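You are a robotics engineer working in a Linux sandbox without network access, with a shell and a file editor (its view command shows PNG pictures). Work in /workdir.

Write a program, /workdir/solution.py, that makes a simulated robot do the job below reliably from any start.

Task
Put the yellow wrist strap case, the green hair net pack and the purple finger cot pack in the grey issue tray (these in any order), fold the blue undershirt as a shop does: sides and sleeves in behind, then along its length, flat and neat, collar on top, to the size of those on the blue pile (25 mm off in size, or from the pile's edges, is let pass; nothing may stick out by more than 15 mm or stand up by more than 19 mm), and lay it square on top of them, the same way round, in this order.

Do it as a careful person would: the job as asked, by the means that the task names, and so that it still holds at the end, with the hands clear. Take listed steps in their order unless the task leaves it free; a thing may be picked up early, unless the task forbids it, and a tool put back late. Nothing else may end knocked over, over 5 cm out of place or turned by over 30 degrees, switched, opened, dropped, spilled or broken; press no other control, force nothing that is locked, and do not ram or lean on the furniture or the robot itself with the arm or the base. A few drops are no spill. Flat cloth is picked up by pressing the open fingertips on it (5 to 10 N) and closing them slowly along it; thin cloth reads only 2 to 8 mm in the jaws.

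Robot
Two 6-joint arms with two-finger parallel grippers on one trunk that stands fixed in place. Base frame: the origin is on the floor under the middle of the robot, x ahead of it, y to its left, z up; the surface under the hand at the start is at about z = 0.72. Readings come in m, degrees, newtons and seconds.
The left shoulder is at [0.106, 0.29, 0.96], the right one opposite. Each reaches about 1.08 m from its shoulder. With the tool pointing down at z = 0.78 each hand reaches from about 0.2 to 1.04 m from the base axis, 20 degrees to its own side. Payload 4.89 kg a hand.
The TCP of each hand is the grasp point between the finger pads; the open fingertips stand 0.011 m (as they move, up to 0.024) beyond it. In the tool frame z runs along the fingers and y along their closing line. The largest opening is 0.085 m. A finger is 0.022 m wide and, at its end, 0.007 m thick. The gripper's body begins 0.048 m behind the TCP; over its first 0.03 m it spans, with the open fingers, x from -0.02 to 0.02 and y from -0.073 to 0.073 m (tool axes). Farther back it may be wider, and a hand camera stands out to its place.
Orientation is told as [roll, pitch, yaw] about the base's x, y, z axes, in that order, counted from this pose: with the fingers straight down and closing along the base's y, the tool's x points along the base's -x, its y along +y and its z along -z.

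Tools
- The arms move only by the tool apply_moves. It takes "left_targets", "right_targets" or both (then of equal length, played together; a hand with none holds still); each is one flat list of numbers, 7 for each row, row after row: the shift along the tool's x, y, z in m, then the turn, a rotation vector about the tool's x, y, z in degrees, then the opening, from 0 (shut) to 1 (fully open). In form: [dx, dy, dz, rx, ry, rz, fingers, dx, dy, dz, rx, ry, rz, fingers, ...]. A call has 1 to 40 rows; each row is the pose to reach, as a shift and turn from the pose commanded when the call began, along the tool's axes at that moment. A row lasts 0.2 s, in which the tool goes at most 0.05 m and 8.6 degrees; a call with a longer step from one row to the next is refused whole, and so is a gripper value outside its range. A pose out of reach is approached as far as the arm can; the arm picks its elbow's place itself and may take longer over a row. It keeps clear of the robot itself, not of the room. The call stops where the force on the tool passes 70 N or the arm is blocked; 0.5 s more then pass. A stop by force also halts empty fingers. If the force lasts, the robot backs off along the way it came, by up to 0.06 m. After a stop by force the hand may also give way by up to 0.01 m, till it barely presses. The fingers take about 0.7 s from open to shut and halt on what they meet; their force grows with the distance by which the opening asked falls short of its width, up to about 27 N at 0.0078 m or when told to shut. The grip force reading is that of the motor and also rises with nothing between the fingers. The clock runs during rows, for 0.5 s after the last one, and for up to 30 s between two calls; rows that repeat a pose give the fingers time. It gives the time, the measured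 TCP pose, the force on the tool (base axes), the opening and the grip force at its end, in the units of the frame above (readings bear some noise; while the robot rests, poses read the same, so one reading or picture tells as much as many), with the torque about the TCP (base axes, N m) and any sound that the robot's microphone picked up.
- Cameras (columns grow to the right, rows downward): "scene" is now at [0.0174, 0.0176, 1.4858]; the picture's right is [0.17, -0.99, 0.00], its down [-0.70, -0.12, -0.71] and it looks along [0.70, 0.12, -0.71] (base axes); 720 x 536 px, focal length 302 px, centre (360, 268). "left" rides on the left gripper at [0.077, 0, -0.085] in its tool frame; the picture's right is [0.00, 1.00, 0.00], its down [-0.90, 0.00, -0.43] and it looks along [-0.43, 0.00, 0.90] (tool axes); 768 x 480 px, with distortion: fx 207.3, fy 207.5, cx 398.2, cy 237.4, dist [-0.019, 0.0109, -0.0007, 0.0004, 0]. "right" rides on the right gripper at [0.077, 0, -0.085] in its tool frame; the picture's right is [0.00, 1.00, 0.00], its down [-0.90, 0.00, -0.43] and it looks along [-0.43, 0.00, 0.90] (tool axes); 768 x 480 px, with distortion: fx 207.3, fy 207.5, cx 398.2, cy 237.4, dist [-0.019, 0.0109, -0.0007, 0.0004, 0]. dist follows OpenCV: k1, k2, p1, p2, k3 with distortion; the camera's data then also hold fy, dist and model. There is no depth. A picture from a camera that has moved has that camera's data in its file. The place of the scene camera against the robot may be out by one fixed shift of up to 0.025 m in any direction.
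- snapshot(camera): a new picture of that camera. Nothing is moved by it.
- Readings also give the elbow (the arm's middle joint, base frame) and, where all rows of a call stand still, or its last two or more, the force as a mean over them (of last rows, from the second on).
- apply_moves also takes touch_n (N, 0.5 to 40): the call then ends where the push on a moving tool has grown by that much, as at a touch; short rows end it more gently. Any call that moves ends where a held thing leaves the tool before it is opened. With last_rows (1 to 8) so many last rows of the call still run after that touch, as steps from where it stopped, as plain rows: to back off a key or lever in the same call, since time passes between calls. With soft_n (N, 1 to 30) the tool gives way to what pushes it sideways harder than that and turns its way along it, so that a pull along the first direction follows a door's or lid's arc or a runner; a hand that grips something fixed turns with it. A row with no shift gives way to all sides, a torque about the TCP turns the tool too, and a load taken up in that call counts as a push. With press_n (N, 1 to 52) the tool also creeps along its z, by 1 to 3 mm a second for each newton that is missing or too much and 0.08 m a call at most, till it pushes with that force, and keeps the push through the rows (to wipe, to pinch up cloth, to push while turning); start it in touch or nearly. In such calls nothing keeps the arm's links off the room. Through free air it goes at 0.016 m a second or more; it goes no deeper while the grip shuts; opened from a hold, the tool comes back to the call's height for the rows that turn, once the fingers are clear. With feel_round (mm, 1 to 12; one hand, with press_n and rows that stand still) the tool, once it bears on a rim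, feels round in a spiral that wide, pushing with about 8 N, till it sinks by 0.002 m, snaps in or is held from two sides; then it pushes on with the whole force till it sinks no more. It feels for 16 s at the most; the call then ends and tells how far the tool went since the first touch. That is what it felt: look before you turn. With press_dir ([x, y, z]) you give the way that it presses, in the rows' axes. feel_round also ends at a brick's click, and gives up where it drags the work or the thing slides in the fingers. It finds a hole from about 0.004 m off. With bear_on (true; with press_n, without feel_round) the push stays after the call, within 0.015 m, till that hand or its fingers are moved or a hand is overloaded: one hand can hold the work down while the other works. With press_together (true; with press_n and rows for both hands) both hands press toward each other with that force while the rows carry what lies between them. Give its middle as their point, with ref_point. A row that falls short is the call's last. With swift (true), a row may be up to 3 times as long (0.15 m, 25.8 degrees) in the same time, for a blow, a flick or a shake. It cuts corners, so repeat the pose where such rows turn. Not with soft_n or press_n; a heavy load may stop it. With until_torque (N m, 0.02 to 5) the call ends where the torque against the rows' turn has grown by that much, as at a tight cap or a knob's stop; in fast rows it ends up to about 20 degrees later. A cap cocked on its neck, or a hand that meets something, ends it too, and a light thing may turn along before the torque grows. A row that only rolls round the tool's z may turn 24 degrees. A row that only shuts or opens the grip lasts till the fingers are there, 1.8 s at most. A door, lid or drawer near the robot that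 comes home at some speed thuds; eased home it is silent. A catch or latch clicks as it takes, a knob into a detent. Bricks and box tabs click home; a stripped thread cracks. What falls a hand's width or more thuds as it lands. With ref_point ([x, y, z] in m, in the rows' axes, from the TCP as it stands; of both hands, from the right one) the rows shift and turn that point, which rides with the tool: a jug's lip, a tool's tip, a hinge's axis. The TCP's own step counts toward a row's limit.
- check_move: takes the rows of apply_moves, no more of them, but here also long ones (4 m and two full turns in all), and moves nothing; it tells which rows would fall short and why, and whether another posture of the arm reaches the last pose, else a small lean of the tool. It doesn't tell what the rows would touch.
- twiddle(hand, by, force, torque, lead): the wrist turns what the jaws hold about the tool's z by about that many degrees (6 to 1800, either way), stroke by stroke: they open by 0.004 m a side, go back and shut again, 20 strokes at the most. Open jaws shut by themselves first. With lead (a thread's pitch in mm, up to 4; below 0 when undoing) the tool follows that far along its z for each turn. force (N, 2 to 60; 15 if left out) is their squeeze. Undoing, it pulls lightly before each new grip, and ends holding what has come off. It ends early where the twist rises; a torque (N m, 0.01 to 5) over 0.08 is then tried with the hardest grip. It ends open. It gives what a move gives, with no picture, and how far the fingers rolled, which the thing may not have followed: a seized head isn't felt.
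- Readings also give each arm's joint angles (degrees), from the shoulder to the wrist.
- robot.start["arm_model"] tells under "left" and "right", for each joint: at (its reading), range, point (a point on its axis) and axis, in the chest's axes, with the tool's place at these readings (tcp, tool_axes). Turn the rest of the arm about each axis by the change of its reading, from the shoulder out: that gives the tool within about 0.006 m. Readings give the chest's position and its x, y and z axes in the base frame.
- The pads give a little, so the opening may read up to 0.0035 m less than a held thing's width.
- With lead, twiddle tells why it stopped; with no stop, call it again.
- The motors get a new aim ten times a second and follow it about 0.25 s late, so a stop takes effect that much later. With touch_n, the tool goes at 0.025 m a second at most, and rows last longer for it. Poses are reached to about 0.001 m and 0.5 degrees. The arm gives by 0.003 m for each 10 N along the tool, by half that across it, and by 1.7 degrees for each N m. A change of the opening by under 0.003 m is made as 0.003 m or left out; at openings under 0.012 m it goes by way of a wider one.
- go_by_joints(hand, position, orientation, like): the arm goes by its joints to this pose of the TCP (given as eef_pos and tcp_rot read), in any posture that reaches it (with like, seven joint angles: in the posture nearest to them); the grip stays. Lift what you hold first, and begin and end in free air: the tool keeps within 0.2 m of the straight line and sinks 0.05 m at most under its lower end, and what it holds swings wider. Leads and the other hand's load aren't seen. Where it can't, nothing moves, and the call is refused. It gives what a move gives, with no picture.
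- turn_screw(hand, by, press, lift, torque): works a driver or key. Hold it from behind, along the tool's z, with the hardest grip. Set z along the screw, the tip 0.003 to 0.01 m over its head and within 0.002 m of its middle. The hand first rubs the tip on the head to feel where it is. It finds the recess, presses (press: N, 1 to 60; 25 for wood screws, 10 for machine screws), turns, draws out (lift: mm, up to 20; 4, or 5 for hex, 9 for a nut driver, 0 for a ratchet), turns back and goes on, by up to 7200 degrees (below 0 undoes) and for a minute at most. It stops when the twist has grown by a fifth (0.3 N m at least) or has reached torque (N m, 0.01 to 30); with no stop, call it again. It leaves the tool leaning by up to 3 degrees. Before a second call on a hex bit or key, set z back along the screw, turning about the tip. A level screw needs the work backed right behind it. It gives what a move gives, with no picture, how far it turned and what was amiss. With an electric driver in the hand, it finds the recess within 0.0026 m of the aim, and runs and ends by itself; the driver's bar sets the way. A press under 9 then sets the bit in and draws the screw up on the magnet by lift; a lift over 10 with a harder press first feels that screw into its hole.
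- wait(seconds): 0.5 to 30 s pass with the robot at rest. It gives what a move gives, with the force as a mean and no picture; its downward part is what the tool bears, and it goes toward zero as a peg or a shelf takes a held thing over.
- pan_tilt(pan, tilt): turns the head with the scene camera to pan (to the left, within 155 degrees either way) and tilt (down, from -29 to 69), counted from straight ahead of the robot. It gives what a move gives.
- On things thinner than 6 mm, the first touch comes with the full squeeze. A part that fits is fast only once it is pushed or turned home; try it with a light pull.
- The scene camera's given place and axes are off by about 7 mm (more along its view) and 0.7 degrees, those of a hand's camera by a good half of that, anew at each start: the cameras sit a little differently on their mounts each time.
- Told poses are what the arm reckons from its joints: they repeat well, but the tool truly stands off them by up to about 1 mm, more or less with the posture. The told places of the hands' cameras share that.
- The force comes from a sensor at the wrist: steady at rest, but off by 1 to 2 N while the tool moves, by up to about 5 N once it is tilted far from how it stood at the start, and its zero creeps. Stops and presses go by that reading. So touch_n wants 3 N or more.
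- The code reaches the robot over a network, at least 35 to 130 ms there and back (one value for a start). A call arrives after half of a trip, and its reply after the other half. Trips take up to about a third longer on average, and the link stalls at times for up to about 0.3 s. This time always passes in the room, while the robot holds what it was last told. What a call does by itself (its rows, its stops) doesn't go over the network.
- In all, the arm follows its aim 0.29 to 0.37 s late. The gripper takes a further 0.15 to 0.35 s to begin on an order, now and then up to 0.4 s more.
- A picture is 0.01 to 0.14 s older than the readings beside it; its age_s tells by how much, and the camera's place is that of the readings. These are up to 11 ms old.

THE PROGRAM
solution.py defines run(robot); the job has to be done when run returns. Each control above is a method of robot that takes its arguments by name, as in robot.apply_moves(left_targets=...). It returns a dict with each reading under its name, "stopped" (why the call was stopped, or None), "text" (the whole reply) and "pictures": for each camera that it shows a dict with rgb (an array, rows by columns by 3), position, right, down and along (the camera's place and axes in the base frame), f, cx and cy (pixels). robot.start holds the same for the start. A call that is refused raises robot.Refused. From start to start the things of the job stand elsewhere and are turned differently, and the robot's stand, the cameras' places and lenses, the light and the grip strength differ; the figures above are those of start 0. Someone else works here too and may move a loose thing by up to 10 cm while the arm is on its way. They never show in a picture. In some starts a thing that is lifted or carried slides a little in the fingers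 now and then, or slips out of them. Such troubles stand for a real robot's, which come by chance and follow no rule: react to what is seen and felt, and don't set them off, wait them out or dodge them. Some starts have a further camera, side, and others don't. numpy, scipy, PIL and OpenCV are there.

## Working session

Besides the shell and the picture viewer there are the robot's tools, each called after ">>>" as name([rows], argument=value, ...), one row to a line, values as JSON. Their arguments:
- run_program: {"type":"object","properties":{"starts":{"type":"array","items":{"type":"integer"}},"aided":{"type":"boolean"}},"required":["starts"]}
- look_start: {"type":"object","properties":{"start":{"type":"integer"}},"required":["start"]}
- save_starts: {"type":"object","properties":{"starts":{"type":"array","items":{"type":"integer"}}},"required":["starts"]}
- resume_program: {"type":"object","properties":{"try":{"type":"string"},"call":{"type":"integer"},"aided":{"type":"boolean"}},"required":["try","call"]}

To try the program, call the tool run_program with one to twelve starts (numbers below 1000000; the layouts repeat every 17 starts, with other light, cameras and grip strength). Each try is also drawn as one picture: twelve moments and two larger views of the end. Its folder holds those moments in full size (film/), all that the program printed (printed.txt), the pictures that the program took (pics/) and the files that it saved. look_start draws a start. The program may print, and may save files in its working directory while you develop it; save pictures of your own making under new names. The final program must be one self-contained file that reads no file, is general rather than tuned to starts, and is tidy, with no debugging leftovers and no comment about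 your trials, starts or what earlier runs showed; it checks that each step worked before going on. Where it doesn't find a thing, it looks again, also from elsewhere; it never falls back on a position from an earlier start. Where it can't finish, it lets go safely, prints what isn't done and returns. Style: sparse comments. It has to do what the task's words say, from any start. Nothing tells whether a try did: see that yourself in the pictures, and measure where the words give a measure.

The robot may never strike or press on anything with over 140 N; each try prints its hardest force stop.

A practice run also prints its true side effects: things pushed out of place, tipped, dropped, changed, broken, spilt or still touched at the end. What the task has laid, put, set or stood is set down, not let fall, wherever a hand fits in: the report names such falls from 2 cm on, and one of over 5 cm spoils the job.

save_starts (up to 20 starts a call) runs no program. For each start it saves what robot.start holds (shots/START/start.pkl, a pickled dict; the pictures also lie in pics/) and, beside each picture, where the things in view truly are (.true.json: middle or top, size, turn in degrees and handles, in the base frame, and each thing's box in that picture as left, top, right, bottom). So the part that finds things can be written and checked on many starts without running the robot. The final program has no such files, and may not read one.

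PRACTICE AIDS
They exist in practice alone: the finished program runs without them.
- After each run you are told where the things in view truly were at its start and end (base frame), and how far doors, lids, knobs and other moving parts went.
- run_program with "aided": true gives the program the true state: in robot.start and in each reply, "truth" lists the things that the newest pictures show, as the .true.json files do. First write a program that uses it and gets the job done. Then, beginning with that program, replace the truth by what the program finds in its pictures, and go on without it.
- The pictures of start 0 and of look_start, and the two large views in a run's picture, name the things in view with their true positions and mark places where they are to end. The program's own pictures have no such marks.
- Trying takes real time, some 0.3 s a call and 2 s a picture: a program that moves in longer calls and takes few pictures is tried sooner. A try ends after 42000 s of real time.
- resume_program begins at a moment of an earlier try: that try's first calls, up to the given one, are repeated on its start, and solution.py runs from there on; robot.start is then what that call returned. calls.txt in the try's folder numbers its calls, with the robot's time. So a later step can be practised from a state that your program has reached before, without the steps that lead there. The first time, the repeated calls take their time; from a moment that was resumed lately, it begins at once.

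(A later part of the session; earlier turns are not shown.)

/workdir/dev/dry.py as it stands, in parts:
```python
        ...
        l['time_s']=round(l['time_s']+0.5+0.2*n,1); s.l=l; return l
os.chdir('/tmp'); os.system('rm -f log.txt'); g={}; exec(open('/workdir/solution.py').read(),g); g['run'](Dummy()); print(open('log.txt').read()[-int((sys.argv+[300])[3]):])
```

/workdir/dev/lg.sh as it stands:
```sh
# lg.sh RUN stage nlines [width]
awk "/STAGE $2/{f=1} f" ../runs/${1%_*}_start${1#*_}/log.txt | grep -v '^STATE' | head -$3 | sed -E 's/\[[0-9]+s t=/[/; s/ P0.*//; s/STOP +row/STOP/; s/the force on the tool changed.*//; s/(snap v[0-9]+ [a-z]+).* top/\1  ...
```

```bash
cd /workdir/dev && cat ../parts/e_cloth.py; for r in 139 141 146 142 147; do echo $r; sh lg.sh 071_$r lay_on_pile 24 | grep -v snap | cut -c1-150; done
```

```text
# ---------------------------------------------------------------- handling cloth

PRESS, GIVE = 8.0, 0.0003
FINGERTIP = 0.024
EXTRA_TILTS = sorted(itertools.product(itertools.product((0, -12, 12, -26, 26), repeat=2), repeat=2), key=norm)


def retried(step):
    """Repeats a step whose grip finds no cloth."""
    def attempt(*args):
        for _ in range(2):
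            with contextlib.suppress(Missed):
                return step(*args)
        return step(*args)
    return attempt


class Hands:
    """Picks up, carries and lets go of cloth. Points are those of the fingertips."""

    def __init__(self, arms):
        self.arms = arms

    def tip(self, hand):
        pose = self.arms.pose(hand)
        return pose.p + FINGERTIP * pose.axes[:, 2]

    def span(self):
        return norm(self.tip("left") - self.tip("right"))

    def yaw(self, hand):
        return self.arms.pose(hand).yaw()

    def eased(self, hand, tip, axes, width):
        """The pose with the fingertips there that leans the least from these axes, or None."""
        outward = at(direction(self.arms.bearing(hand, tip)), 0)
        for lean in sorted(range(-48, 91, 3), key=abs):
            leaning = turn(np.cross(outward, UP), lean) @ axes
            pose = Pose(tip - FINGERTIP * leaning[:, 2], leaning, width)
            if leaning[2, 2] < tip[2] - 0.5 and all(self.arms.reaches(hand, pose.but(by=m * outward)) for m in SPAN * 0.012):
                return pose
        return None

    def carrying(self, hand, tip, yaw, tilt=(0.0, 0.0), width=0.0):
        """`tilt` tips the fingers that way by that many degrees, as far as the walls allow."""
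        for aside in (0, 15, 30, 45) if np.abs(self.arms.walls - tip[1]).min() < 0.4 else (0,):
            lean = np.add(tilt, [0, aside * SIDE[hand]])
            pose = self.eased(hand, np.array(tip), turn(at(-across(lean), 0), norm(lean)) @ tool(yaw), width)
            if pose:
                return pose
        return None

    def haul(self, goals, speed=0.24):
        """Queues straight moves, raised where they pass the tray or the pile."""
        arms = self.arms
        if None in goals.values():
            raise Trouble("the hands do not reach far enough to handle the shirt")
        arms.level()
        first = len(arms.queue["left"])
        arms.go(goals, speed)
        for hand in goals:
            arms.queue[hand][first:] = map(self.raised, arms.queue[hand][first:])

    def raised(self, pose):
        sunk = tip_drop(pose.axes, pose.width) - pose.p[2]
        return pose.but(by=max(0.0, sunk, self.arms.overlap(pose, 1.5) + 0.004) * UP)

    def carry(self, left, right, speed=0.24, tilt=0.0, splay=0.0):
        """Moves both hands, their jaws square to the line between them, tipped forward and inward."""
        line, best = heading(np.subtract(right, left)), (-math.inf, {"left": None})

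        @functools.cache
        def option(hand, extra):
            tip, inward = left if hand == "left" else right, at(SIDE[hand] * direction(line), 0)
            attitude = (self.yaw(hand) + wrap(line - self.yaw(hand), 90),
                        np.broadcast_to(tilt, 2)[HANDS.index(hand)] * direction(line + 90) + splay * inward[:2] + extra)
            pose = self.carrying(hand, tip, *attitude)
            if pose and pose.axes[:, 2] @ inward > 0:
                pose = self.carrying(hand, tip + FINGERTIP * (pose.axes[:, 2] @ inward) * inward, *attitude)
            return pose and self.raised(pose)

        for extras in EXTRA_TILTS:
            poses = {h: option(h, extra) for h, extra in zip(HANDS, extras)}
            if all(poses.values()):
                best = max(best, (self.arms.gap(poses, False), poses), key=lambda b: b[0])
            if best[0] > 0.025:
                break
        self.haul(best[1], speed)

    def free(self, hand, pose):
        return self.arms.reaches(hand, pose.but(by=-0.01 * UP)) and self.arms.overlap(pose) < 0.008

    def touching(self, hand, xy, yaw, width, floor=0.0):
        for spin, lean in itertools.product((0, 25, -25, 50, -50, 90, -90), (0, 10, -10, 20, -20, 30, -30, 40, -40)):
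            axes = tool(yaw + spin, lean)
            pose = Pose(at(xy - 0.02 * axes[:2, 2], floor - 0.0005 + tip_drop(axes, width)), axes, width)
            if self.free(hand, pose) and self.arms.reaches(hand, pose.but(by=0.085 * UP)):
                return pose
        raise Trouble(f"the {hand} hand cannot get at the cloth at {np.round(xy, 2)}")

    def descend(self, poses):
        arms = self.arms
        arms.go({h: pose.but(by=0.008 * UP) for h, pose in poses.items()}, 0.16)
        arms.go(poses)

    def press(self, poses):
        """Sets the open fingertips down; gives the poses in which they press hard enough."""
        arms = self.arms
        arms.travel({h: pose.but(by=0.085 * UP) for h, pose in poses.items()})
        self.descend(poses)
        for _ in range(5):
            arms.play()
            missing = {h: PRESS - arms.force(h)[2] for h in poses}
            pressed = {h: arms.pose(h).but(by=-GIVE * missing[h] * UP) for h in poses}
            if max(missing.values()) < 3:
                break
            arms.go(pressed)
        return pressed

    def pinch(self, poses):
        """Presses the open fingertips on flat cloth and shuts them along it."""
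        arms, pressed = self.arms, self.press(poses)
        for part in (0.8, 0.5, 0.0) if max(pose.width for pose in poses.values()) > 0.052 else (0.0,):
            for hand, pose in pressed.items():
                rise = tip_drop(pose.axes, pose.width * part) - tip_drop(pose.axes, pose.width)
                arms.move(hand, pose.p + rise * UP, width=pose.width * part)
        self.check_grip(poses, poses)

    def slide(self, hand, xy, way, yaw, floor):
        """Slides what lies under the open fingertips."""
        arms = self.arms
        arms.go(self.press({hand: self.touching(hand, xy, yaw, 0.07, floor)}))
        arms.move(hand, by=at(way, 0), speed=0.1)
        arms.play(press_n=PRESS, press_dir=(-UP @ arms.pose(hand).axes).tolist())
        arms.move(hand, by=0.06 * UP, speed=0.2)

    def scooping(self, hand, corner, headings, depth=0.04, thickness=0.005, floor=0.0):
        """Ways in which one fingertip stays on the cloth while the other sweeps its corner up against it."""
        ways, corner = [], np.maximum(corner, [0.026, -1])
        for rank, inward in enumerate(headings):
            for lean in (0, 10, -10, 20, -20):
                poses = []
                for width in np.linspace(depth + 0.012, 0.7 * thickness, 5):
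                    tilt = math.degrees(math.asin(min(thickness / width, 0.57)))
                    cos, sin = direction(tilt)
                    axes = turn(at(direction(inward - 90), 0), tilt) @ tool(wrap(inward + 90, 180), lean)
                    middle = at(corner + direction(inward) * (depth - width * cos / 2),
                                floor - 0.0015 + (0.007 + width / 2) * sin + 0.011 * abs(axes[2, 0]))
                    poses.append(Pose(middle - tip_drop(TOOL_DOWN, width) * axes[:, 2], axes, width))
                upright = self.carrying(hand, middle + 0.006 * UP, poses[0].yaw(), lean * direction(poses[0].yaw()))
                if upright and all(self.free(hand, pose) for pose in poses):
                    poses[-1].width = 0.0
                    ways.append((abs(lean) + 12 * rank, [poses[0].but(by=0.07 * UP)] + poses + [upright]))
        if not ways:
            raise Trouble(f"the {hand} hand cannot get at the corner at {np.round(corner, 2)}")
        return ways

    def scoop(self, options):
        """One hand after the other scoops and stands upright again, in ways that leave room between the arms."""
        arms = self.arms

        def cost(choice):
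            poses, gap = {h: arms.pose(h) for h in HANDS} | {h: way[0] for h, (_, way) in zip(options, choice)}, 0.03
            for hand, (_, way) in zip(options, choice):
                for poses[hand] in (way[0], *way[-2:]):
                    gap = min(gap, arms.gap(poses, False))
            return sum(rank for rank, _ in choice) - 2000 * gap

        ways = {h: way for h, (_, way) in zip(options, min(itertools.product(*options.values()), key=cost))}
        arms.travel({h: way[0] for h, way in ways.items()})
        for hand, way in ways.items():
            self.descend({hand: way[1]})
            arms.level(1)
            for pose in way[2:-1]:
                arms.go({hand: pose}, rows=2)
            self.check_grip([hand], ways)
            arms.go({hand: way[-1]}, 0.2)
            arms.level()

    def holds(self, hand):
        return self.arms.pose(hand).width == 0 and self.arms.width(hand) >= 0.0008

    def check(self, hands=HANDS):
        """Runs what is queued, and makes sure that these hands hold cloth."""
        arms = self.arms
        stopped = arms.play()
        if max(map(arms.width, hands)) > 0.012:
            arms.level(2)
            arms.play()
        if stopped or not all(map(self.holds, hands)):
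            raise Trouble("a move was stopped" if stopped else "the cloth is not in the jaws")

    def check_grip(self, hands, to_open):
        try:
            self.check(hands)
        except Trouble as trouble:
            self.release(to_open)
            raise Missed(trouble) from None

    def stretch(self, least, most):
        """Draws the hands apart till the cloth between them is taut; gives its length."""
        for _ in range(2):
            line = self.tip("left") - self.tip("right")
            self.check()
            step = unit(line) * (most - norm(line)) / 2
            self.arms.go({h: self.arms.pose(h).but(by=step * SIDE[h]) for h in HANDS}, 0.2)
            self.arms.play(touch_n=3)
            self.check()
            if self.span() > least:
                return self.span()
        raise Trouble("the hands do not hold the shirt by its ends")

    def tension(self):
        return (self.arms.force("right") - self.arms.force("left")) @ unit(self.tip("left") - self.tip("right")) / 2

    def glide(self, ways, width, speed):
        """Shifts the fingertips as far as they reach; the hands keep their attitude where they can."""
        def goal(hand, way):
            for tip in np.linspace(self.tip(hand) + way, self.tip(hand), 5):
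                pose = (self.eased(hand, tip, self.arms.pose(hand).axes, width)
                        or self.carrying(hand, tip, self.yaw(hand), width=width))
                if pose:
                    return pose
            return None

        self.haul({h: goal(h, way) for h, way in ways.items()}, speed)

    def release(self, hands=HANDS):
        """Opens, draws the fingers out from under the cloth and lifts them."""
        arms = self.arms
        arms.level()
        arms.go({h: arms.pose(h).but(width=0.035, by=0.012 * abs(arms.pose(h).axes[2, 1]) * UP) for h in hands})
        self.glide({h: at(-0.05 * arms.pose(h).axes[:, 2], 0.008) for h in hands}, 0.035, 0.15)
        self.glide({h: 0.075 * UP for h in hands}, 0.035, 0.24)
        arms.level()

    def wipe_off(self, hands, way):
        """Lets go of an edge and strokes it flat with the inner fingers."""
        arms = self.arms
        arms.go({h: arms.pose(h).but(width=arms.width(h) + 0.01) for h in hands})
        self.glide({h: way + 0.012 * abs(arms.pose(h).axes[2, 1]) * UP for h in hands}, 0.028, 0.08)
        self.release(hands)
139
STAGE lay_on_pile t 316.1 [[0.0222, 0.1166], [0.3007, 0.1082]]
#120 [318.6] 8 |l [0.097,0.315,0.329] F[0.5,-0.3,-0.9] w0.0851 |r [0.335,-0.561,0.369] F[-1.7,0.5,-0.6] w0.0851 
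#121 [321.4] 6 |l [0.097,0.314,0.329] F[0.8,0.2,-0.7] w0.0851 |r [0.345,-0.561,0.074] F[-1.8,-0.3,1.1] w0.0703 
#122 [322.3] 1 |r [0.344,-0.561,0.073] F[-2.1,0.0,2.7] w0.0703 
#123 [323.3] 1 |r [0.344,-0.561,0.072] F[-2.1,-0.2,4.4] w0.0709 
#124 [324.2] 1 |r [0.344,-0.561,0.072] F[-2.3,-0.1,6.2] w0.0713 
#125 [326.9] 10 press_n=8.0 |r [0.221,-0.437,0.071] F[3.9,-3.8,7.4] w0.0719 
#126 [328.6] 5 |l [0.097,0.314,0.329] F[0.7,0.6,-1.3] w0.0851 |r [0.207,-0.431,0.365] F[-0.6,1.1,-0.7] w0.0851 
#127 [330.5] 4 |l [0.147,-0.029,0.329] F[0.6,-0.0,-1.1] w0.0851 |r [0.074,-0.576,0.326] F[-1.1,0.5,-0.2] w0.0851 
#128 [335.6] 19 |l [0.281,0.098,0.027] F[0.7,3.0,4.2] w0.0073 |r [0.036,0.125,0.092] F[-1.2,-0.4,0.1] w0.0581 
#129 [339.7] 17 |l [0.281,0.083,0.036] F[0.3,-0.1,2.8] w0.0069 |r [0.035,0.113,0.026] F[-0.6,5.1,10.4] w0.0043 
#130 [345.5] 22 |l [0.281,0.083,0.036] F[0.3,-0.5,3.1] w0.0069 |r [0.035,0.104,0.026] F[-2.6,4.8,11.6] w0.0056 
#131 [351.1] 22 |l [0.281,0.084,0.036] F[-0.1,-0.5,2.5] w0.0069 |r [0.034,0.093,0.026] F[-1.3,4.8,9.5] w0.005 
TROUBLE Trouble hem and shoulders do not come up together fold_and_lay:1787 g:1927 attempt:1109 lay_on_pile:1647
STAGE put_down t 351.1 None
#132 [356.0] 18 |l [0.098,0.314,0.329] F[0.6,0.4,-0.8] w0.0851 |r [0.18,0.064,0.769] F[-2.0,0.1,-2.9] w0.005 
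#133 [361.3] 20 |l [0.098,0.314,0.329] F[0.5,0.6,-0.8] w0.0851 |r [0.198,-0.217,0.162] F[-0.3,0.1,-0.8] w0.0356 
#134 [365.2] 15 |l [0.098,0.314,0.329] F[0.7,0.5,-1.1] w0.0851 |r [0.217,-0.394,0.153] F[-1.0,0.0,0.3] w0.0851 
#135 [369.7] 19 |l [0.098,0.314,0.329] F[0.7,0.8,-1.0] w0.0851 |r [0.141,-0.566,0.153] F[-2.6,0.0,-0.6] w0.0851 
#136 [371.3] 4 |l [0.097,0.315,0.329] F[0.6,0.8,-0.5] w0.0851 |r [0.311,-0.556,0.426] F[-1.1,-0.1,-0.4] w0.0851 
141
STAGE lay_on_pile t 253.6 [[0.0431, 0.2041], [0.3142, 0.1904]]
#94 [256.5] 7 |l [0.1,0.369,0.33] F[0.2,-0.1,0.4] w0.0853 |r [0.277,-0.398,0.37] F[0.4,-0.6,-0.4] w0.0853 
#95 [258.6] 6 |l [0.1,0.369,0.33] F[0.1,0.1,-0.2] w0.0853 |r [0.287,-0.399,0.075] F[0.2,-0.4,0.7] w0.0704 
#96 [259.4] 1 |r [0.286,-0.398,0.073] F[0.0,0.0,2.6] w0.0704 
#97 [260.3] 1 |r [0.287,-0.399,0.072] F[-0.8,-0.3,5.0] w0.0707 
#98 [261.1] 1 |r [0.287,-0.399,0.072] F[-0.8,-0.4,4.9] w0.0707 
#99 [262.0] 1 |r [0.287,-0.399,0.072] F[-1.4,-0.4,6.4] w0.0713 
#100 [263.0] 2 press_n=8.0 |r [0.287,-0.383,0.071] F[-0.7,-5.7,6.5] w0.0719 
#101 [265.5] 5 |l [0.1,0.371,0.33] F[-0.1,-0.2,0.2] w0.0853 |r [0.279,-0.378,0.366] F[0.0,-0.6,-0.4] w0.0853 
#102 [267.3] 4 |l [0.164,0.057,0.331] F[-0.4,0.4,-0.3] w0.0853 |r [0.099,-0.527,0.326] F[-0.1,-1.0,0.5] w0.0853 
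#103 [272.2] 19 |l [0.301,0.176,0.028] F[0.8,-1.9,6.2] w0.0071 |r [0.053,0.208,0.096] F[0.0,-0.2,-0.1] w0.058 
#104 [276.8] 17 |l [0.3,0.161,0.037] F[0.1,-0.8,4.1] w0.0068 |r [0.05,0.193,0.026] F[-0.1,0.4,4.9] w0.0037 
#105 [282.3] 22 |l [0.3,0.161,0.037] F[0.1,-0.8,3.2] w0.0068 |r [0.05,0.183,0.026] F[0.6,0.9,2.4] w0.0047 
#106 [288.0] 22 |l [0.3,0.161,0.037] F[-0.7,-0.9,3.4] w0.0068 |r [0.05,0.174,0.026] F[1.2,2.9,6.7] w0.0056 
TROUBLE Trouble hem and shoulders do not come up together fold_and_lay:1787 g:1927 attempt:1109 lay_on_pile:1647
STAGE put_down t 288.0 None
#107 [292.5] 17 |l [0.1,0.37,0.33] F[0.0,-0.3,0.1] w0.0853 |r [0.184,0.091,0.772] F[-0.1,0.1,-2.2] w0.0047 
#108 [297.8] 19 |l [0.1,0.37,0.33] F[0.0,0.0,0.2] w0.0853 |r [0.2,-0.043,0.164] F[-0.2,-0.2,-0.6] w0.0353 
#109 [299.6] 5 |l [0.519,0.446,0.265] F[-0.7,1.0,0.3] w0.0853 |r [0.199,-0.043,0.164] F[0.5,-0.4,0.0] w0.0353 
#110 [301.6] 3 |l [0.592,0.406,0.068] F[-1.0,0.4,0.3] w0.0276 |r [0.2,-0.042,0.164] F[0.2,-0.8,-0.2] w0.0353 
146
STAGE lay_on_pile t 261.6 [[0.0214, 0.1561], [0.3026, 0.1408]]
#94 [264.9] 8 |l [0.1,0.37,0.331] F[-0.9,-0.3,-0.2] w0.0851 |r [0.279,-0.561,0.37] F[0.7,0.1,0.1] w0.0851 
#95 [267.6] 6 |l [0.1,0.37,0.331] F[-0.6,-0.5,0.2] w0.0851 |r [0.289,-0.561,0.073] F[-0.7,0.2,2.0] w0.0703 
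#96 [268.6] 1 |r [0.289,-0.561,0.073] F[-0.3,0.2,3.2] w0.0703 
#97 [269.5] 1 |r [0.289,-0.561,0.072] F[-1.0,0.4,4.2] w0.0703 
#98 [270.4] 1 |r [0.289,-0.561,0.072] F[-1.2,0.3,5.8] w0.0707 
#99 [273.1] 6 press_n=8.0 |r [0.247,-0.477,0.071] F[2.9,-5.0,7.5] w0.0707 
#100 [275.7] 5 |l [0.1,0.37,0.331] F[-0.8,-1.1,0.0] w0.0851 |r [0.235,-0.471,0.366] F[0.6,0.5,0.0] w0.0851 
#101 [277.9] 6 |l [0.099,0.37,0.331] F[-1.0,-0.6,0.6] w0.0851 |r [0.247,-0.479,0.071] F[-1.0,0.7,7.7] w0.0707 
#102 [279.8] 2 press_n=8.0 |r [0.248,-0.462,0.071] F[-1.9,-1.4,7.2] w0.07 
#103 [281.6] 5 |l [0.1,0.37,0.331] F[-0.8,-0.4,-0.2] w0.0851 |r [0.238,-0.462,0.367] F[0.6,0.2,0.1] w0.0851 
#104 [284.4] 5 |l [0.148,0.008,0.33] F[-1.0,-0.2,0.2] w0.0851 |r [0.099,-0.529,0.327] F[1.0,0.8,0.1] w0.0851 
#105 [289.6] 19 |l [0.284,0.124,0.028] F[-1.3,3.0,4.6] w0.0053 |r [0.038,0.164,0.095] F[1.2,0.5,-0.9] w0.0584 
#106 [293.7] 17 |l [0.283,0.111,0.037] F[-1.1,-0.1,1.0] w0.0053 |r [0.036,0.15,0.026] F[2.2,4.3,3.9] w0.0035 
#107 [299.8] 22 |l [0.284,0.115,0.028] F[-0.9,3.3,4.6] w0.0063 |r [0.039,0.157,0.092] F[1.5,0.7,-0.5] w0.0683 
#108 [304.0] 17 |l [0.282,0.101,0.037] F[-0.7,-0.6,1.2] w0.0063 |r [0.035,0.14,0.026] F[2.4,4.3,3.6] w0.0035 
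#109 [309.8] 22 |l [0.282,0.101,0.037] F[-0.6,-0.1,1.2] w0.0063 |r [0.033,0.13,0.025] F[2.9,3.9,2.4] w0.0024 
TROUBLE Trouble hem and shoulders do not come up together fold_and_lay:1787 g:1927 attempt:1109 lay_on_pile:1647
STAGE put_down t 309.8 None
#110 [314.7] 18 |l [0.1,0.37,0.33] F[-0.7,-0.4,-0.2] w0.0851 |r [0.182,0.076,0.772] F[1.5,2.0,0.1] w0.0024 
142
STAGE lay_on_pile t 269.9 [[0.0335, 0.1844], [0.3066, 0.1828]]
#98 [272.8] 7 |l [0.099,0.368,0.33] F[-0.9,0.9,1.6] w0.0851 |r [0.355,-0.409,0.37] F[-0.4,-0.8,-0.4] w0.0851 
#99 [275.1] 6 |l [0.099,0.368,0.33] F[0.2,1.1,0.5] w0.0851 |r [0.365,-0.408,0.074] F[-0.7,0.0,2.6] w0.0703 
#100 [276.0] 1 |r [0.365,-0.408,0.074] F[-0.7,0.2,2.7] w0.0703 
#101 [276.9] 1 |r [0.365,-0.409,0.073] F[-1.3,-0.2,4.7] w0.0703 
#102 [277.9] 1 |r [0.365,-0.409,0.072] F[-1.1,0.0,5.2] w0.0703 
#103 [279.5] 4 press_n=8.0 |r [0.333,-0.364,0.071] F[3.6,-3.7,7.1] w0.0711 
#104 [282.0] 5 |l [0.099,0.369,0.33] F[-0.5,0.4,0.8] w0.0851 |r [0.32,-0.359,0.366] F[-1.0,0.3,-0.5] w0.0851 
#105 [284.7] 4 |l [0.154,0.042,0.33] F[0.1,0.9,0.3] w0.0851 |r [0.098,-0.528,0.327] F[-0.7,-0.6,-0.5] w0.0851 
#106 [289.8] 19 |l [0.287,0.173,0.027] F[-0.3,0.4,6.0] w0.0063 |r [0.047,0.189,0.094] F[0.0,-1.8,0.5] w0.0595 
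#107 [293.9] 17 |l [0.286,0.158,0.036] F[-0.3,0.0,3.4] w0.0059 |r [0.046,0.175,0.027] F[1.5,-1.9,8.7] w0.0053 
#108 [300.0] 22 |l [0.287,0.162,0.028] F[0.1,0.1,4.7] w0.0066 |r [0.048,0.183,0.093] F[0.1,-1.4,-0.3] w0.07 
#109 [304.7] 17 |l [0.286,0.148,0.036] F[-0.5,0.0,2.6] w0.0066 |r [0.046,0.164,0.027] F[0.8,0.2,8.5] w0.0063 
#110 [311.8] 32 |l [0.1,-0.245,0.407] F[0.3,-1.9,-0.5] w0.0066 |r [0.11,-0.473,0.403] F[-1.7,1.7,-1.4] w0.0049 
#111 [315.2] 13 |l [0.415,-0.232,0.108] F[0.5,-2.3,1.5] w0.0066 |r [0.435,-0.464,0.111] F[-1.6,1.5,0.6] w0.0049 
PEEK laid [[-179, -135], [113, -102], [115, 120], [-178, 138]] [0.021, 0.014, 0.042, 0.007]
#112 [317.4] 7 |l [0.396,-0.202,0.196] F[2.2,0.0,1.1] w0.0357 |r [0.457,-0.48,0.109] F[-2.4,1.6,0.1] w0.0049 
PEEK pulled [[-160, -149], [140, -112], [137, 139], [-180, 119]] [0.024, 0.026, 0.005, 0.012]
#113 [320.1] 8 |l [0.396,-0.202,0.196] F[2.0,0.0,1.2] w0.0357 |r [0.499,-0.497,0.188] F[-1.6,0.5,-1.3] w0.0347 
STAGE smooth t 320.1 None
#114 [322.4] 7 |l [0.1,0.369,0.33] F[0.8,0.7,0.4] w0.0851 |r [0.389,-0.27,0.301] F[0.5,-1.3,0.0] w0.0851 
147
STAGE lay_on_pile t 251.9 [[0.0511, 0.2016], [0.3367, 0.1909]]
#95 [254.2] 7 |l [0.099,0.374,0.331] F[-0.3,-0.6,0.7] w0.0848 |r [0.313,-0.432,0.369] F[-0.1,-0.8,0.6] w0.0852 
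#96 [256.1] 4 |l [0.179,0.057,0.33] F[0.3,-0.3,1.0] w0.0848 |r [0.1,-0.527,0.33] F[-0.4,-0.5,0.2] w0.0852 
#97 [261.9] 19 |l [0.315,0.189,0.028] F[1.9,1.5,8.1] w0.0092 |r [0.065,0.204,0.099] F[-2.0,-1.1,1.3] w0.0576 
#98 [266.0] 17 |l [0.315,0.174,0.037] F[-0.1,-0.1,5.7] w0.0088 |r [0.064,0.189,0.03] F[-2.0,0.7,6.3] w0.0048 
#99 [271.7] 22 |l [0.315,0.174,0.036] F[0.1,-0.7,5.4] w0.0083 |r [0.064,0.18,0.029] F[-1.3,1.4,4.9] w0.0068 
#100 [279.5] 35 |l [0.06,-0.371,0.408] F[3.4,-2.3,1.4] w0.0083 |r [0.14,-0.6,0.411] F[-1.4,3.3,-1.2] w0.0065 
#101 [283.1] 14 |l [0.379,-0.268,0.107] F[2.1,-3.5,3.6] w0.0083 |r [0.448,-0.502,0.113] F[-0.8,2.1,0.5] w0.0065 
PEEK laid [[-189, -118], [119, -106], [122, 124], [-150, 155]] [0.027, 0.025, 0.037, 0.011]
#102 [285.5] 7 |l [0.365,-0.235,0.197] F[2.0,-0.8,2.7] w0.0352 |r [0.477,-0.509,0.112] F[-1.6,0.1,-0.4] w0.0065 
PEEK pulled [[-158, -139], [147, -119], [148, 135], [-152, 135]] [0.025, 0.027, 0.03, 0.023]
#103 [288.6] 8 |l [0.365,-0.235,0.197] F[1.7,-0.4,2.7] w0.0352 |r [0.515,-0.503,0.188] F[-1.1,-0.8,-0.4] w0.0352 
STAGE smooth t 288.6 None
#104 [290.8] 7 |l [0.099,0.374,0.33] F[0.5,-0.6,0.9] w0.0852 |r [0.352,-0.326,0.305] F[0.5,-0.4,-0.1] w0.0852 
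#105 [292.1] 2 |l [0.1,0.373,0.33] F[0.1,-0.6,1.5] w0.0852 |r [0.31,-0.391,0.306] F[0.2,-0.9,0.1] w0.0852 
#106 [293.4] 2 |l [0.1,0.373,0.33] F[0.3,-0.7,0.9] w0.0852 |r [0.238,-0.361,0.305] F[-0.1,-1.1,-0.1] w0.0852 
SURVEY 50
#107 [301.1] 23 |l [0.1,0.373,0.33] F[0.1,-0.6,1.0] w0.0852 |r [0.352,-0.325,0.305] F[0.6,-0.4,-0.1] w0.0852 
```

```bash
cd /workdir/dev && cat pk.py | cut -c1-400; cat hl.py | cut -c1-400; python hl.py 070,071; python pk.py 071_136,071_137,071_139,071_140,071_141,071_142,071_143,071_144,071_146,071_147; diff ../parts_bak_069/f_shirt.py ../parts/f_shirt.py | head -60
```

```text
"""pk.py runs: the packet before its pick-up"""
from lib import *
import re
ims=[]
for r in sys.argv[1].split(','):
    txt=open(rundir(r)+'/log.txt').read()
    if 'STAGE lay_on_pile' not in txt: continue
    t=txt.split('STAGE lay_on_pile')[-1]; sh=np.array(eval(t.split('\n')[0].split(' ',3)[3])); k=re.findall(r'snap v(\d+) left',t)
    c=getcam((r,int(k[0]))); n=sh.mean(0); o=Outline(View(c),c.b.pile); p=Box.around(o.view.before(o.points,0.012),0.03)
    v=View(c,x=(n[0]-0.18,n[0]+0.18),y=(n[1]-0.38,n[1]+0.08),step=0.001,floor=0.012)
    w=re.findall(r'w(0\.0\d+) \|r.*w(0\.0[01]\d*) ',t.split('STAGE')[0])
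    ims.append(show(v,[sh],c.tag+'\n%.3f x %.3f  w %s'%(p.length,p.width,w[:1]),pts=[v.behind(p[:2],p[2]-c.eye[2]+v.eye[2]) for p in c.keys]))
mont(ims,'/workdir/v/b.png',4 if len(ims)>6 else 3,scale=1)
"""hl.py batches: hem corners against the neck (along the packet), on the table and on the pile"""
from lib import *
import re
def shape(c):
    t=c.T['blue undershirt']; C=c.b.arms.local(t['corners'])[:,:2]; N=c.keys[4,:2]; u=unit(N-C.mean(0)); C=C[np.argsort(C@u)]; u=unit(C[2:].mean(0)-C[:2].mean(0))
    return ((c.keys[:4,:2]-N)@np.array([u,across(u)]).T*1000).ravel()
A=[]
for d in sorted(sum((glob.glob(f'../runs/{b}_start*') for b in sys.argv[1].split(',')),[])):
    r=d[8:].replace('start',''); t=[s for s in open(d+'/log.txt').read().split('STAGE lay_on_pile')[1:] if 'SURVEY' in s]
    if not t: continue
    t=t[-1].split('INJECT')[0].split('STAGE take_off')[0]; c0=getcam((r,int(re.findall(r'snap v(\d+) left',t)[0]))); c=getcam((r,int(re.findall(r'SURVEY (\d+)',t)[-1])-1))
    A.append(np.r_[shape(c0),shape(c)]); print(r.ljust(7),(' %4d,%4d'*4+' |'+' %4d,%4d'*4)%tuple(A[-1].round()), c.T['blue undershirt'].get('size'))
print(c.T['blue undershirt'])
070_119   -46, -78  -57,  74 -121, -43 -119,  95 |  -36,  77  -39, -80 -122,  22 -189, -26 None
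070_121   -58, -27  -63, 102 -121, -48 -120,  92 |  -34,  32  -37,-126 -139,  -6 -176, -20 None
070_122   -40, -14  -67,  92 -108, -39 -123,  92 |  -41,  15  -46,-103 -120,  15 -148, -70 None
070_123   -48, -31  -64,  73 -119, -59 -117,  89 |  -45,  48  -40, -79 -151,  11 -130, -54 None
070_124   -40, -27  -70,  82 -120, -42 -120,  95 |  -30,  30  -52, -94 -116,  19 -140, -65 None
070_126   -37, -20  -81, 101 -118, -47 -119,  95 |  -28,  23  -55,-106 -141,   2 -139, -62 None
070_128   -41, -93  -85, 106 -116, -36 -127,  95 |  -36,  87  -62,-126 -134, -13 -177, -56 None
070_129   -31, -28  -65,  72 -113, -58 -128,  89 |  -15,  21  -23, -86 -112,  23 -136, -69 None
070_130   -45, -28  -84,  86 -116, -52 -127,  95 |  -29,  41  -70, -98 -147,   8 -177, -31 None
070_131   -50, -46  -74,  62 -115, -66 -127,  85 |  -38,  13  -50, -69 -113,  49 -142, -60 None
070_134   -47, -20  -44,  87 -129, -56 -117,  90 |    3,  13  -15, -93 -151,  10 -106, -74 None
070_135   -35, -41  -60,  84 -109, -41 -124,  90 |  -34,  40  -47, -99 -149, -13 -142, -69 None
071_136   -32, -36  -55, 108 -114, -40 -117,  76 |  -29,  43  -41,-111 -169, -15 -155, -17 None
071_137   -40, -52  -48,  82 -129, -46 -118,  70 |  -38,  39   -8, -98 -143,   4 -145, -42 None
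071_140   -45, -36  -48,  57 -126, -60 -118,  77 |  -38,  37  -30, -61 -152,  36 -125, -52 None
071_142   -38, -36  -41,  54 -122, -74 -119,  72 |  -45,  36  -22, -68 -174,  10 -132, -39 None
071_143   -32, -39  -41,  76 -128, -55 -111,  76 |  -27,  30   -9, -79 -147,  23 -139, -53 None
071_144   -28, -41  -27,  50 -123, -70 -121,  70 |  -16,  43  -12, -63 -143,  45 -143, -49 None
071_147   -32, -54  -69,  86 -124, -51 -120,  70 |  -20,  54  -53, -99 -158,   6 -137, -51 None
{'name': 'blue undershirt', 'centre': [0.779, -0.437, 0.79], 'corners': [[0.678, -0.61, 0.8], [0.976, -0.527, 0.785], [0.887, -0.251, 0.785], [0.6, -0.35, 0.8]], 'top_z': 0.812, 'own_corners': [[0.904, -0.332, 0.788], [0.918, -0.488, 0.794], [0.786, -0.419, 0.784], [0.823, -0.467, 0.802]], 'lies_open': 0.28, 'neck': [0.939, -0.378, 0.78]}
5c5
< ROUNDS = 9
---
> ROUNDS = 12
7,9c7,9
< NECK_TO_FOLD, FLAP, HEM_GRIP = 0.058, 0.1, 0.032
< TRAIL, LAST_PULL = 0.08, 0.03
< LET_PASS, FOLDED_HEIGHT, STAND_UP = 0.025, 0.02, 0.019
---
> NECK_TO_FOLD, FLAP, HEM_GRIP = 0.051, 0.092, 0.036
> TRAIL, LAST_PULL = 0.08, 0.024
> LET_PASS, FOLDED_HEIGHT, STAND_UP, DOUBT = 0.025, 0.02, 0.019, 0.004
17d16
<         self.arms.obstacles = [bench.tray, bench.pile]
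57c56
<         if all(x > 0.33 and y > self.pile_y and z < 0.2 for x, y, z in map(hands.tip, held)):
---
>         if len(held) != 1 and all(x > 0.33 and y > self.pile_y and z < 0.2 for x, y, z in map(hands.tip, held)):
77,78c76,77
<     def trail(self, angle, length):
<         """The left hand picks the shirt up by its corner toward that heading and drapes it."""
---
>     def pick_up(self, angle):
>         """The left hand picks the shirt up by its corner toward that heading."""
87d85
<         self.drape("left", length)
106c104
<         for _ in range(3):
---
>         for _ in range(5):
124c122
<         if span > 0.5:
---
>         if span > 0.52:
155c153
<         shoulder = shirt.inside(neck + 0.077 * seam, across(seam), 0.021)
---
>         shoulder = shirt.inside(neck + 0.086 * seam, across(seam), 0.021)
167,169c165,169
<         span = hands.stretch(0.6, 0.68) - 0.02
<         self.comb(span, 0.45, 0.07)
<         self.line(span - 0.025, 0.502, 0.05, tilt=-20)
---
>         span = hands.stretch(0.58, 0.68)
>         if span < 0.612:
>             raise Trouble("the hem is rolled up")
>         self.comb(span - 0.02, 0.45, 0.07)
>         self.line(span - 0.045, 0.502, 0.05, tilt=-20)
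311c311
<         goals = np.array([pile.point(v @ along + 0.02, -v @ across(along)) for v in grips - packet.xy])
---
>         goals = np.array([pile.point(v @ along + 0.016, -v @ across(along)) for v in grips - packet.xy])
313c313
<         goals[0] -= 0.012 * direction(pile.yaw)
---
>         goals[0] -= 0.01 * direction(pile.yaw)
324a325
>         self.arms.level(5)
325a327
>         turned += 11 * self.arms.pose("left").axes[:2, 2] @ direction(pile.yaw + 90)  # a leaning hand swings the fold aside
```

View /workdir/v/b.png

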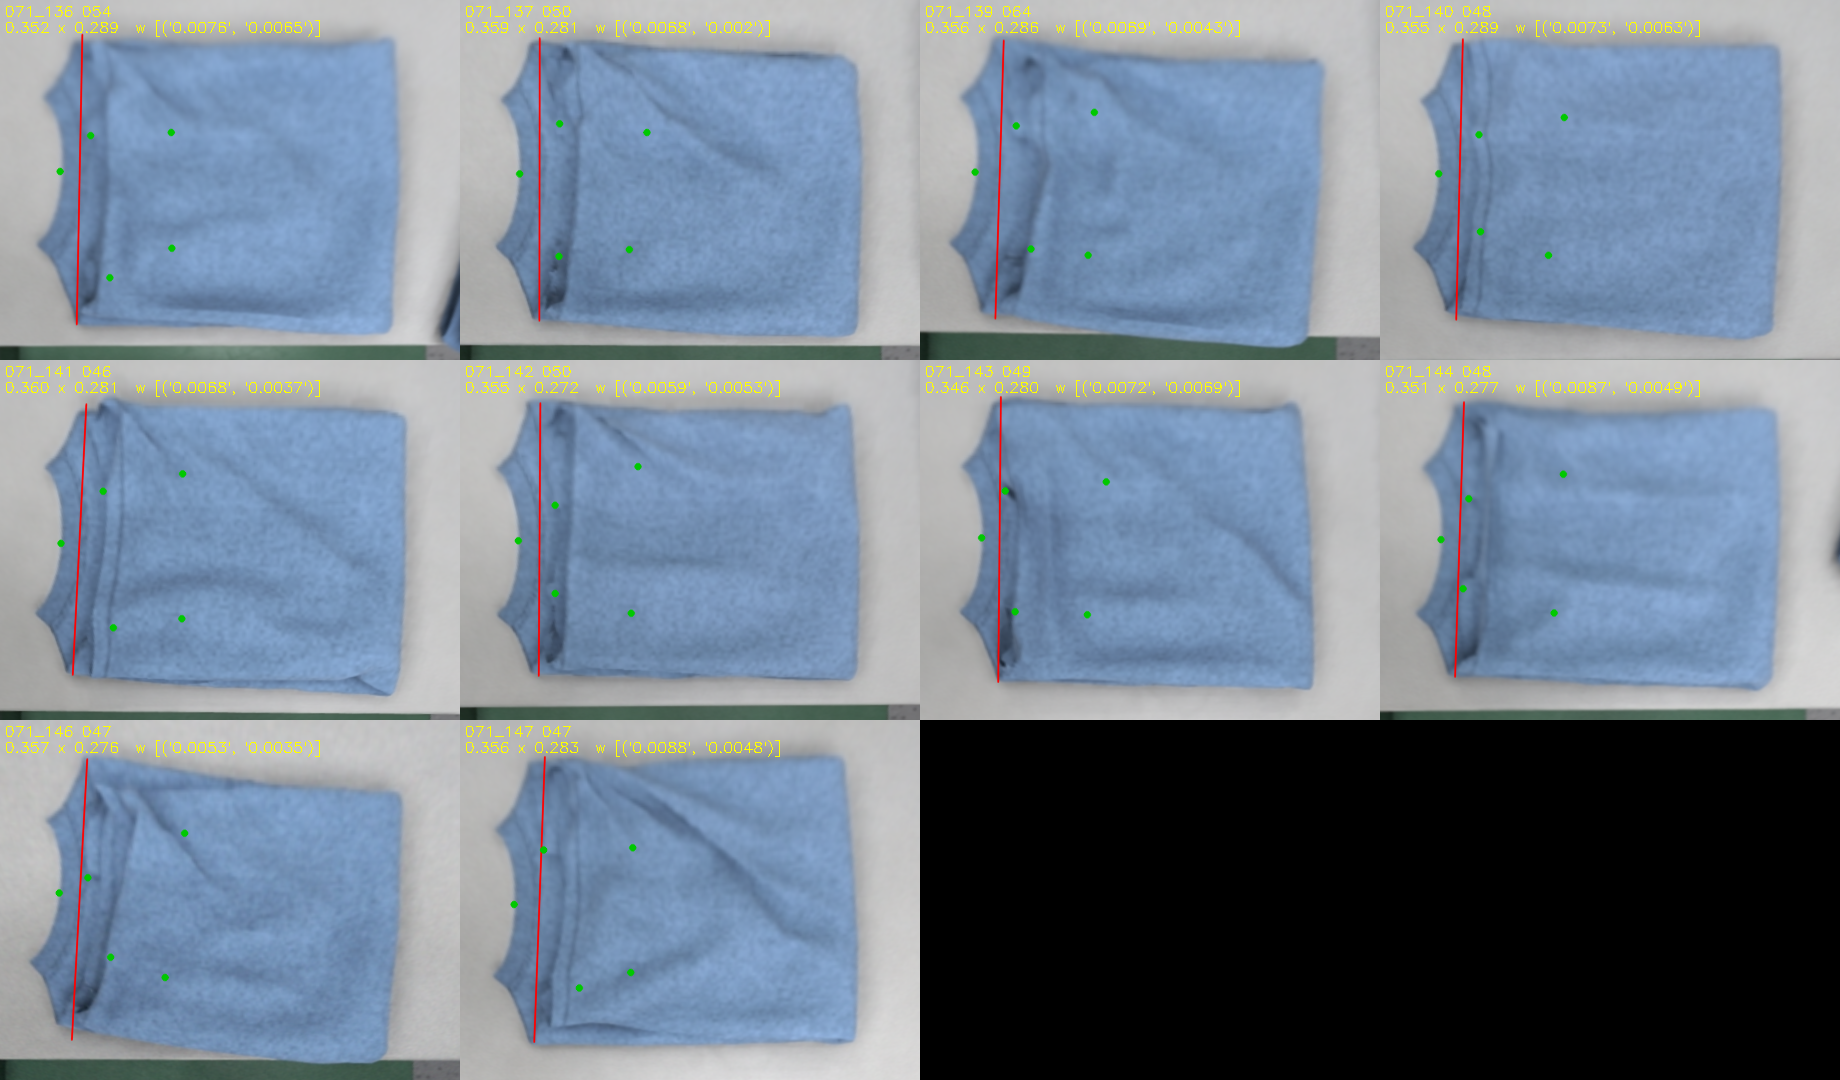

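```bash
cd /workdir/dev && cat > gw.py <<'EOF'
"""gw.py batches: grip widths at the packet"""
import re,glob,sys
for d in sorted(sum((glob.glob(f'../runs/{b}_start*') for b in sys.argv[1].split(',')),[])):
    src=open(d+'/solution.py').read()
    for t in open(d+'/log.txt').read().split('STAGE lay_on_pile')[1:]:
        t=t.split('STAGE')[0]; o=[]
        for l in t.split('\n'):
            m=re.search(r'\|l \[.*?,.*?,(.*?)\].* w(0\.0[01]\d*) \|r \[(.*?),.*?,(.*?)\].* w(0\.0[01]?\d*) ',l)
            if m and float(m[5])<0.02: o.append('%s%.1f/%.1f'%('^' if float(m[1])>0.07 else '',float(m[2])*1e3,float(m[5])*1e3)); x=m[3] if len(o)==1 else x
        print(d[8:].replace('start',''),x,*o[:5], re.search(r'for depth in (\(.*?\))',src)[1] if d.endswith(('0','5')) else '')
EOF
python gw.py 066,067,068,070,071
```

```text
067_100 0.076 8.9/7.3 ^8.3/7.3 ^7.9/6.9 (0.042, 0.052, 0.062)
067_101 0.04 8.2/5.9 8.2/6.6 ^8.2/6.2 ^7.4/6.2 
067_101 0.042 8.6/3.9 8.6/5.9 8.2/6.2 ^8.2/5.9 ^8.2/5.5 
067_102 0.045 7.1/8.0 ^6.4/6.4 ^6.4/6.4 
067_104 0.045 4.3/6.2 7.4/5.9 7.0/8.2 ^6.6/7.4 ^6.6/7.0 
067_90 0.061 7.2/4.8 7.2/8.1 ^6.9/7.5 ^6.9/7.2 (0.042, 0.052, 0.062)
067_91 0.038 4.1/6.4 5.5/5.2 4.3/6.1 
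067_92 0.045 6.7/6.4 ^6.7/4.0 ^6.7/4.0 
067_93 0.052 6.0/6.8 ^4.8/6.0 ^4.8/6.0 
067_94 0.05 4.4/4.7 7.2/7.6 ^6.8/6.8 ^6.5/6.5 
067_95 0.064 8.0/8.0 ^7.6/7.1 ^7.1/7.1 (0.042, 0.052, 0.062)
067_96 0.069 9.2/6.9 ^7.6/6.4 ^7.1/6.4 
067_97 0.042 7.7/8.4 ^7.2/7.2 ^7.2/7.2 
068_105 0.032 6.8/7.2 ^6.4/6.8 ^6.4/6.8 (0.042, 0.052, 0.062)
068_106 0.049 8.1/4.4 7.8/6.7 ^7.0/6.7 ^7.0/5.9 
068_107 0.034 6.8/7.1 ^4.8/6.5 ^4.8/6.5 
068_108 0.093 4.1/4.1 5.5/5.2 4.1/4.1 
068_108 0.082 6.7/3.5 6.7/4.9 6.7/6.7 ^6.7/6.4 ^6.4/6.1 
068_109 0.06 10.3/7.7 ^10.1/5.5 ^7.7/5.3 
068_110 0.054 7.6/8.4 ^7.2/7.9 ^7.2/7.9 (0.042, 0.052, 0.062)
068_112 0.051 6.0/9.6 ^4.8/8.4 ^4.8/8.4 
068_113 0.077 7.1/7.1 ^6.8/6.8 ^6.8/6.8 
068_117 0.067 6.3/8.1 ^4.8/7.0 ^4.8/7.0 
068_118 0.053 7.1/4.8 7.1/7.1 ^7.1/7.1 ^6.9/7.1 
070_119 0.024 6.0/7.6 ^5.2/6.8 ^5.2/6.8 
070_119 0.041 7.6/7.6 ^7.6/7.6 ^7.6/7.2 
070_119 0.054 8.4/8.0 ^7.6/6.8 ^7.6/6.8 
070_121 0.061 8.4/8.0 ^7.6/6.8 ^7.2/6.8 
070_122 0.023 7.2/8.7 ^7.2/8.0 ^6.8/8.0 
070_123 0.038 6.3/8.0 ^6.3/6.3 ^6.3/6.3 
070_124 0.065 8.1/5.6 8.1/5.3 8.1/7.1 ^7.7/6.8 ^7.7/6.5 
070_126 0.059 7.6/7.3 ^7.3/3.5 ^7.3/3.5 
070_126 0.053 7.6/8.1 ^7.6/8.1 ^7.6/8.1 
070_128 0.059 7.2/4.3 7.2/7.9 ^6.5/6.0 ^6.5/5.5 
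070_129 0.049 6.4/8.5 ^6.4/7.2 ^6.0/7.2 
070_129 0.06 4.8/8.1 6.4/7.5 ^6.4/7.5 ^6.4/7.5 
070_130 0.068 6.4/8.0 ^6.4/7.6 ^6.4/7.6 (0.006, 0.028, 0.05)
070_130 0.056 8.0/7.6 ^7.6/7.1 ^7.6/7.1 (0.006, 0.028, 0.05)
070_131 0.043 7.0/8.2 ^7.0/8.2 ^7.0/8.2 
070_134 0.071 9.2/7.6 ^9.2/7.3 ^9.2/7.3 
070_135 0.043 7.6/7.6 ^6.8/7.2 ^6.8/7.2 (0.006, 0.028, 0.05)
071_136 0.038 7.6/6.5 ^7.2/4.8 ^7.6/4.8 
071_137 0.044 6.8/2.0 6.8/8.5 ^6.8/7.1 ^6.5/7.1 
071_139 0.035 6.9/4.3 6.9/5.6 6.9/5.0 
071_140 0.058 7.3/6.3 ^6.6/5.3 ^6.3/4.9 (0.004, 0.026, 0.048)
071_141 0.05 6.8/3.7 6.8/4.7 6.8/5.6 
071_142 0.046 5.9/5.3 6.6/6.3 ^6.6/4.9 ^6.6/4.9 
071_143 0.071 7.2/6.9 ^7.5/4.8 ^7.2/4.8 
071_144 0.047 8.7/4.9 8.7/7.5 ^8.1/7.5 ^7.5/7.5 
071_146 0.036 5.3/3.5 6.3/3.5 6.3/2.4 
071_147 0.064 8.8/4.8 8.3/6.8 ^8.3/6.5 ^8.3/6.5 
```

```bash
cd /workdir/dev && python fin.py 071_136,071_137,071_140,071_142,071_143,071_144,071_147 0 -1 >/dev/null
```

```text
(no output)
```

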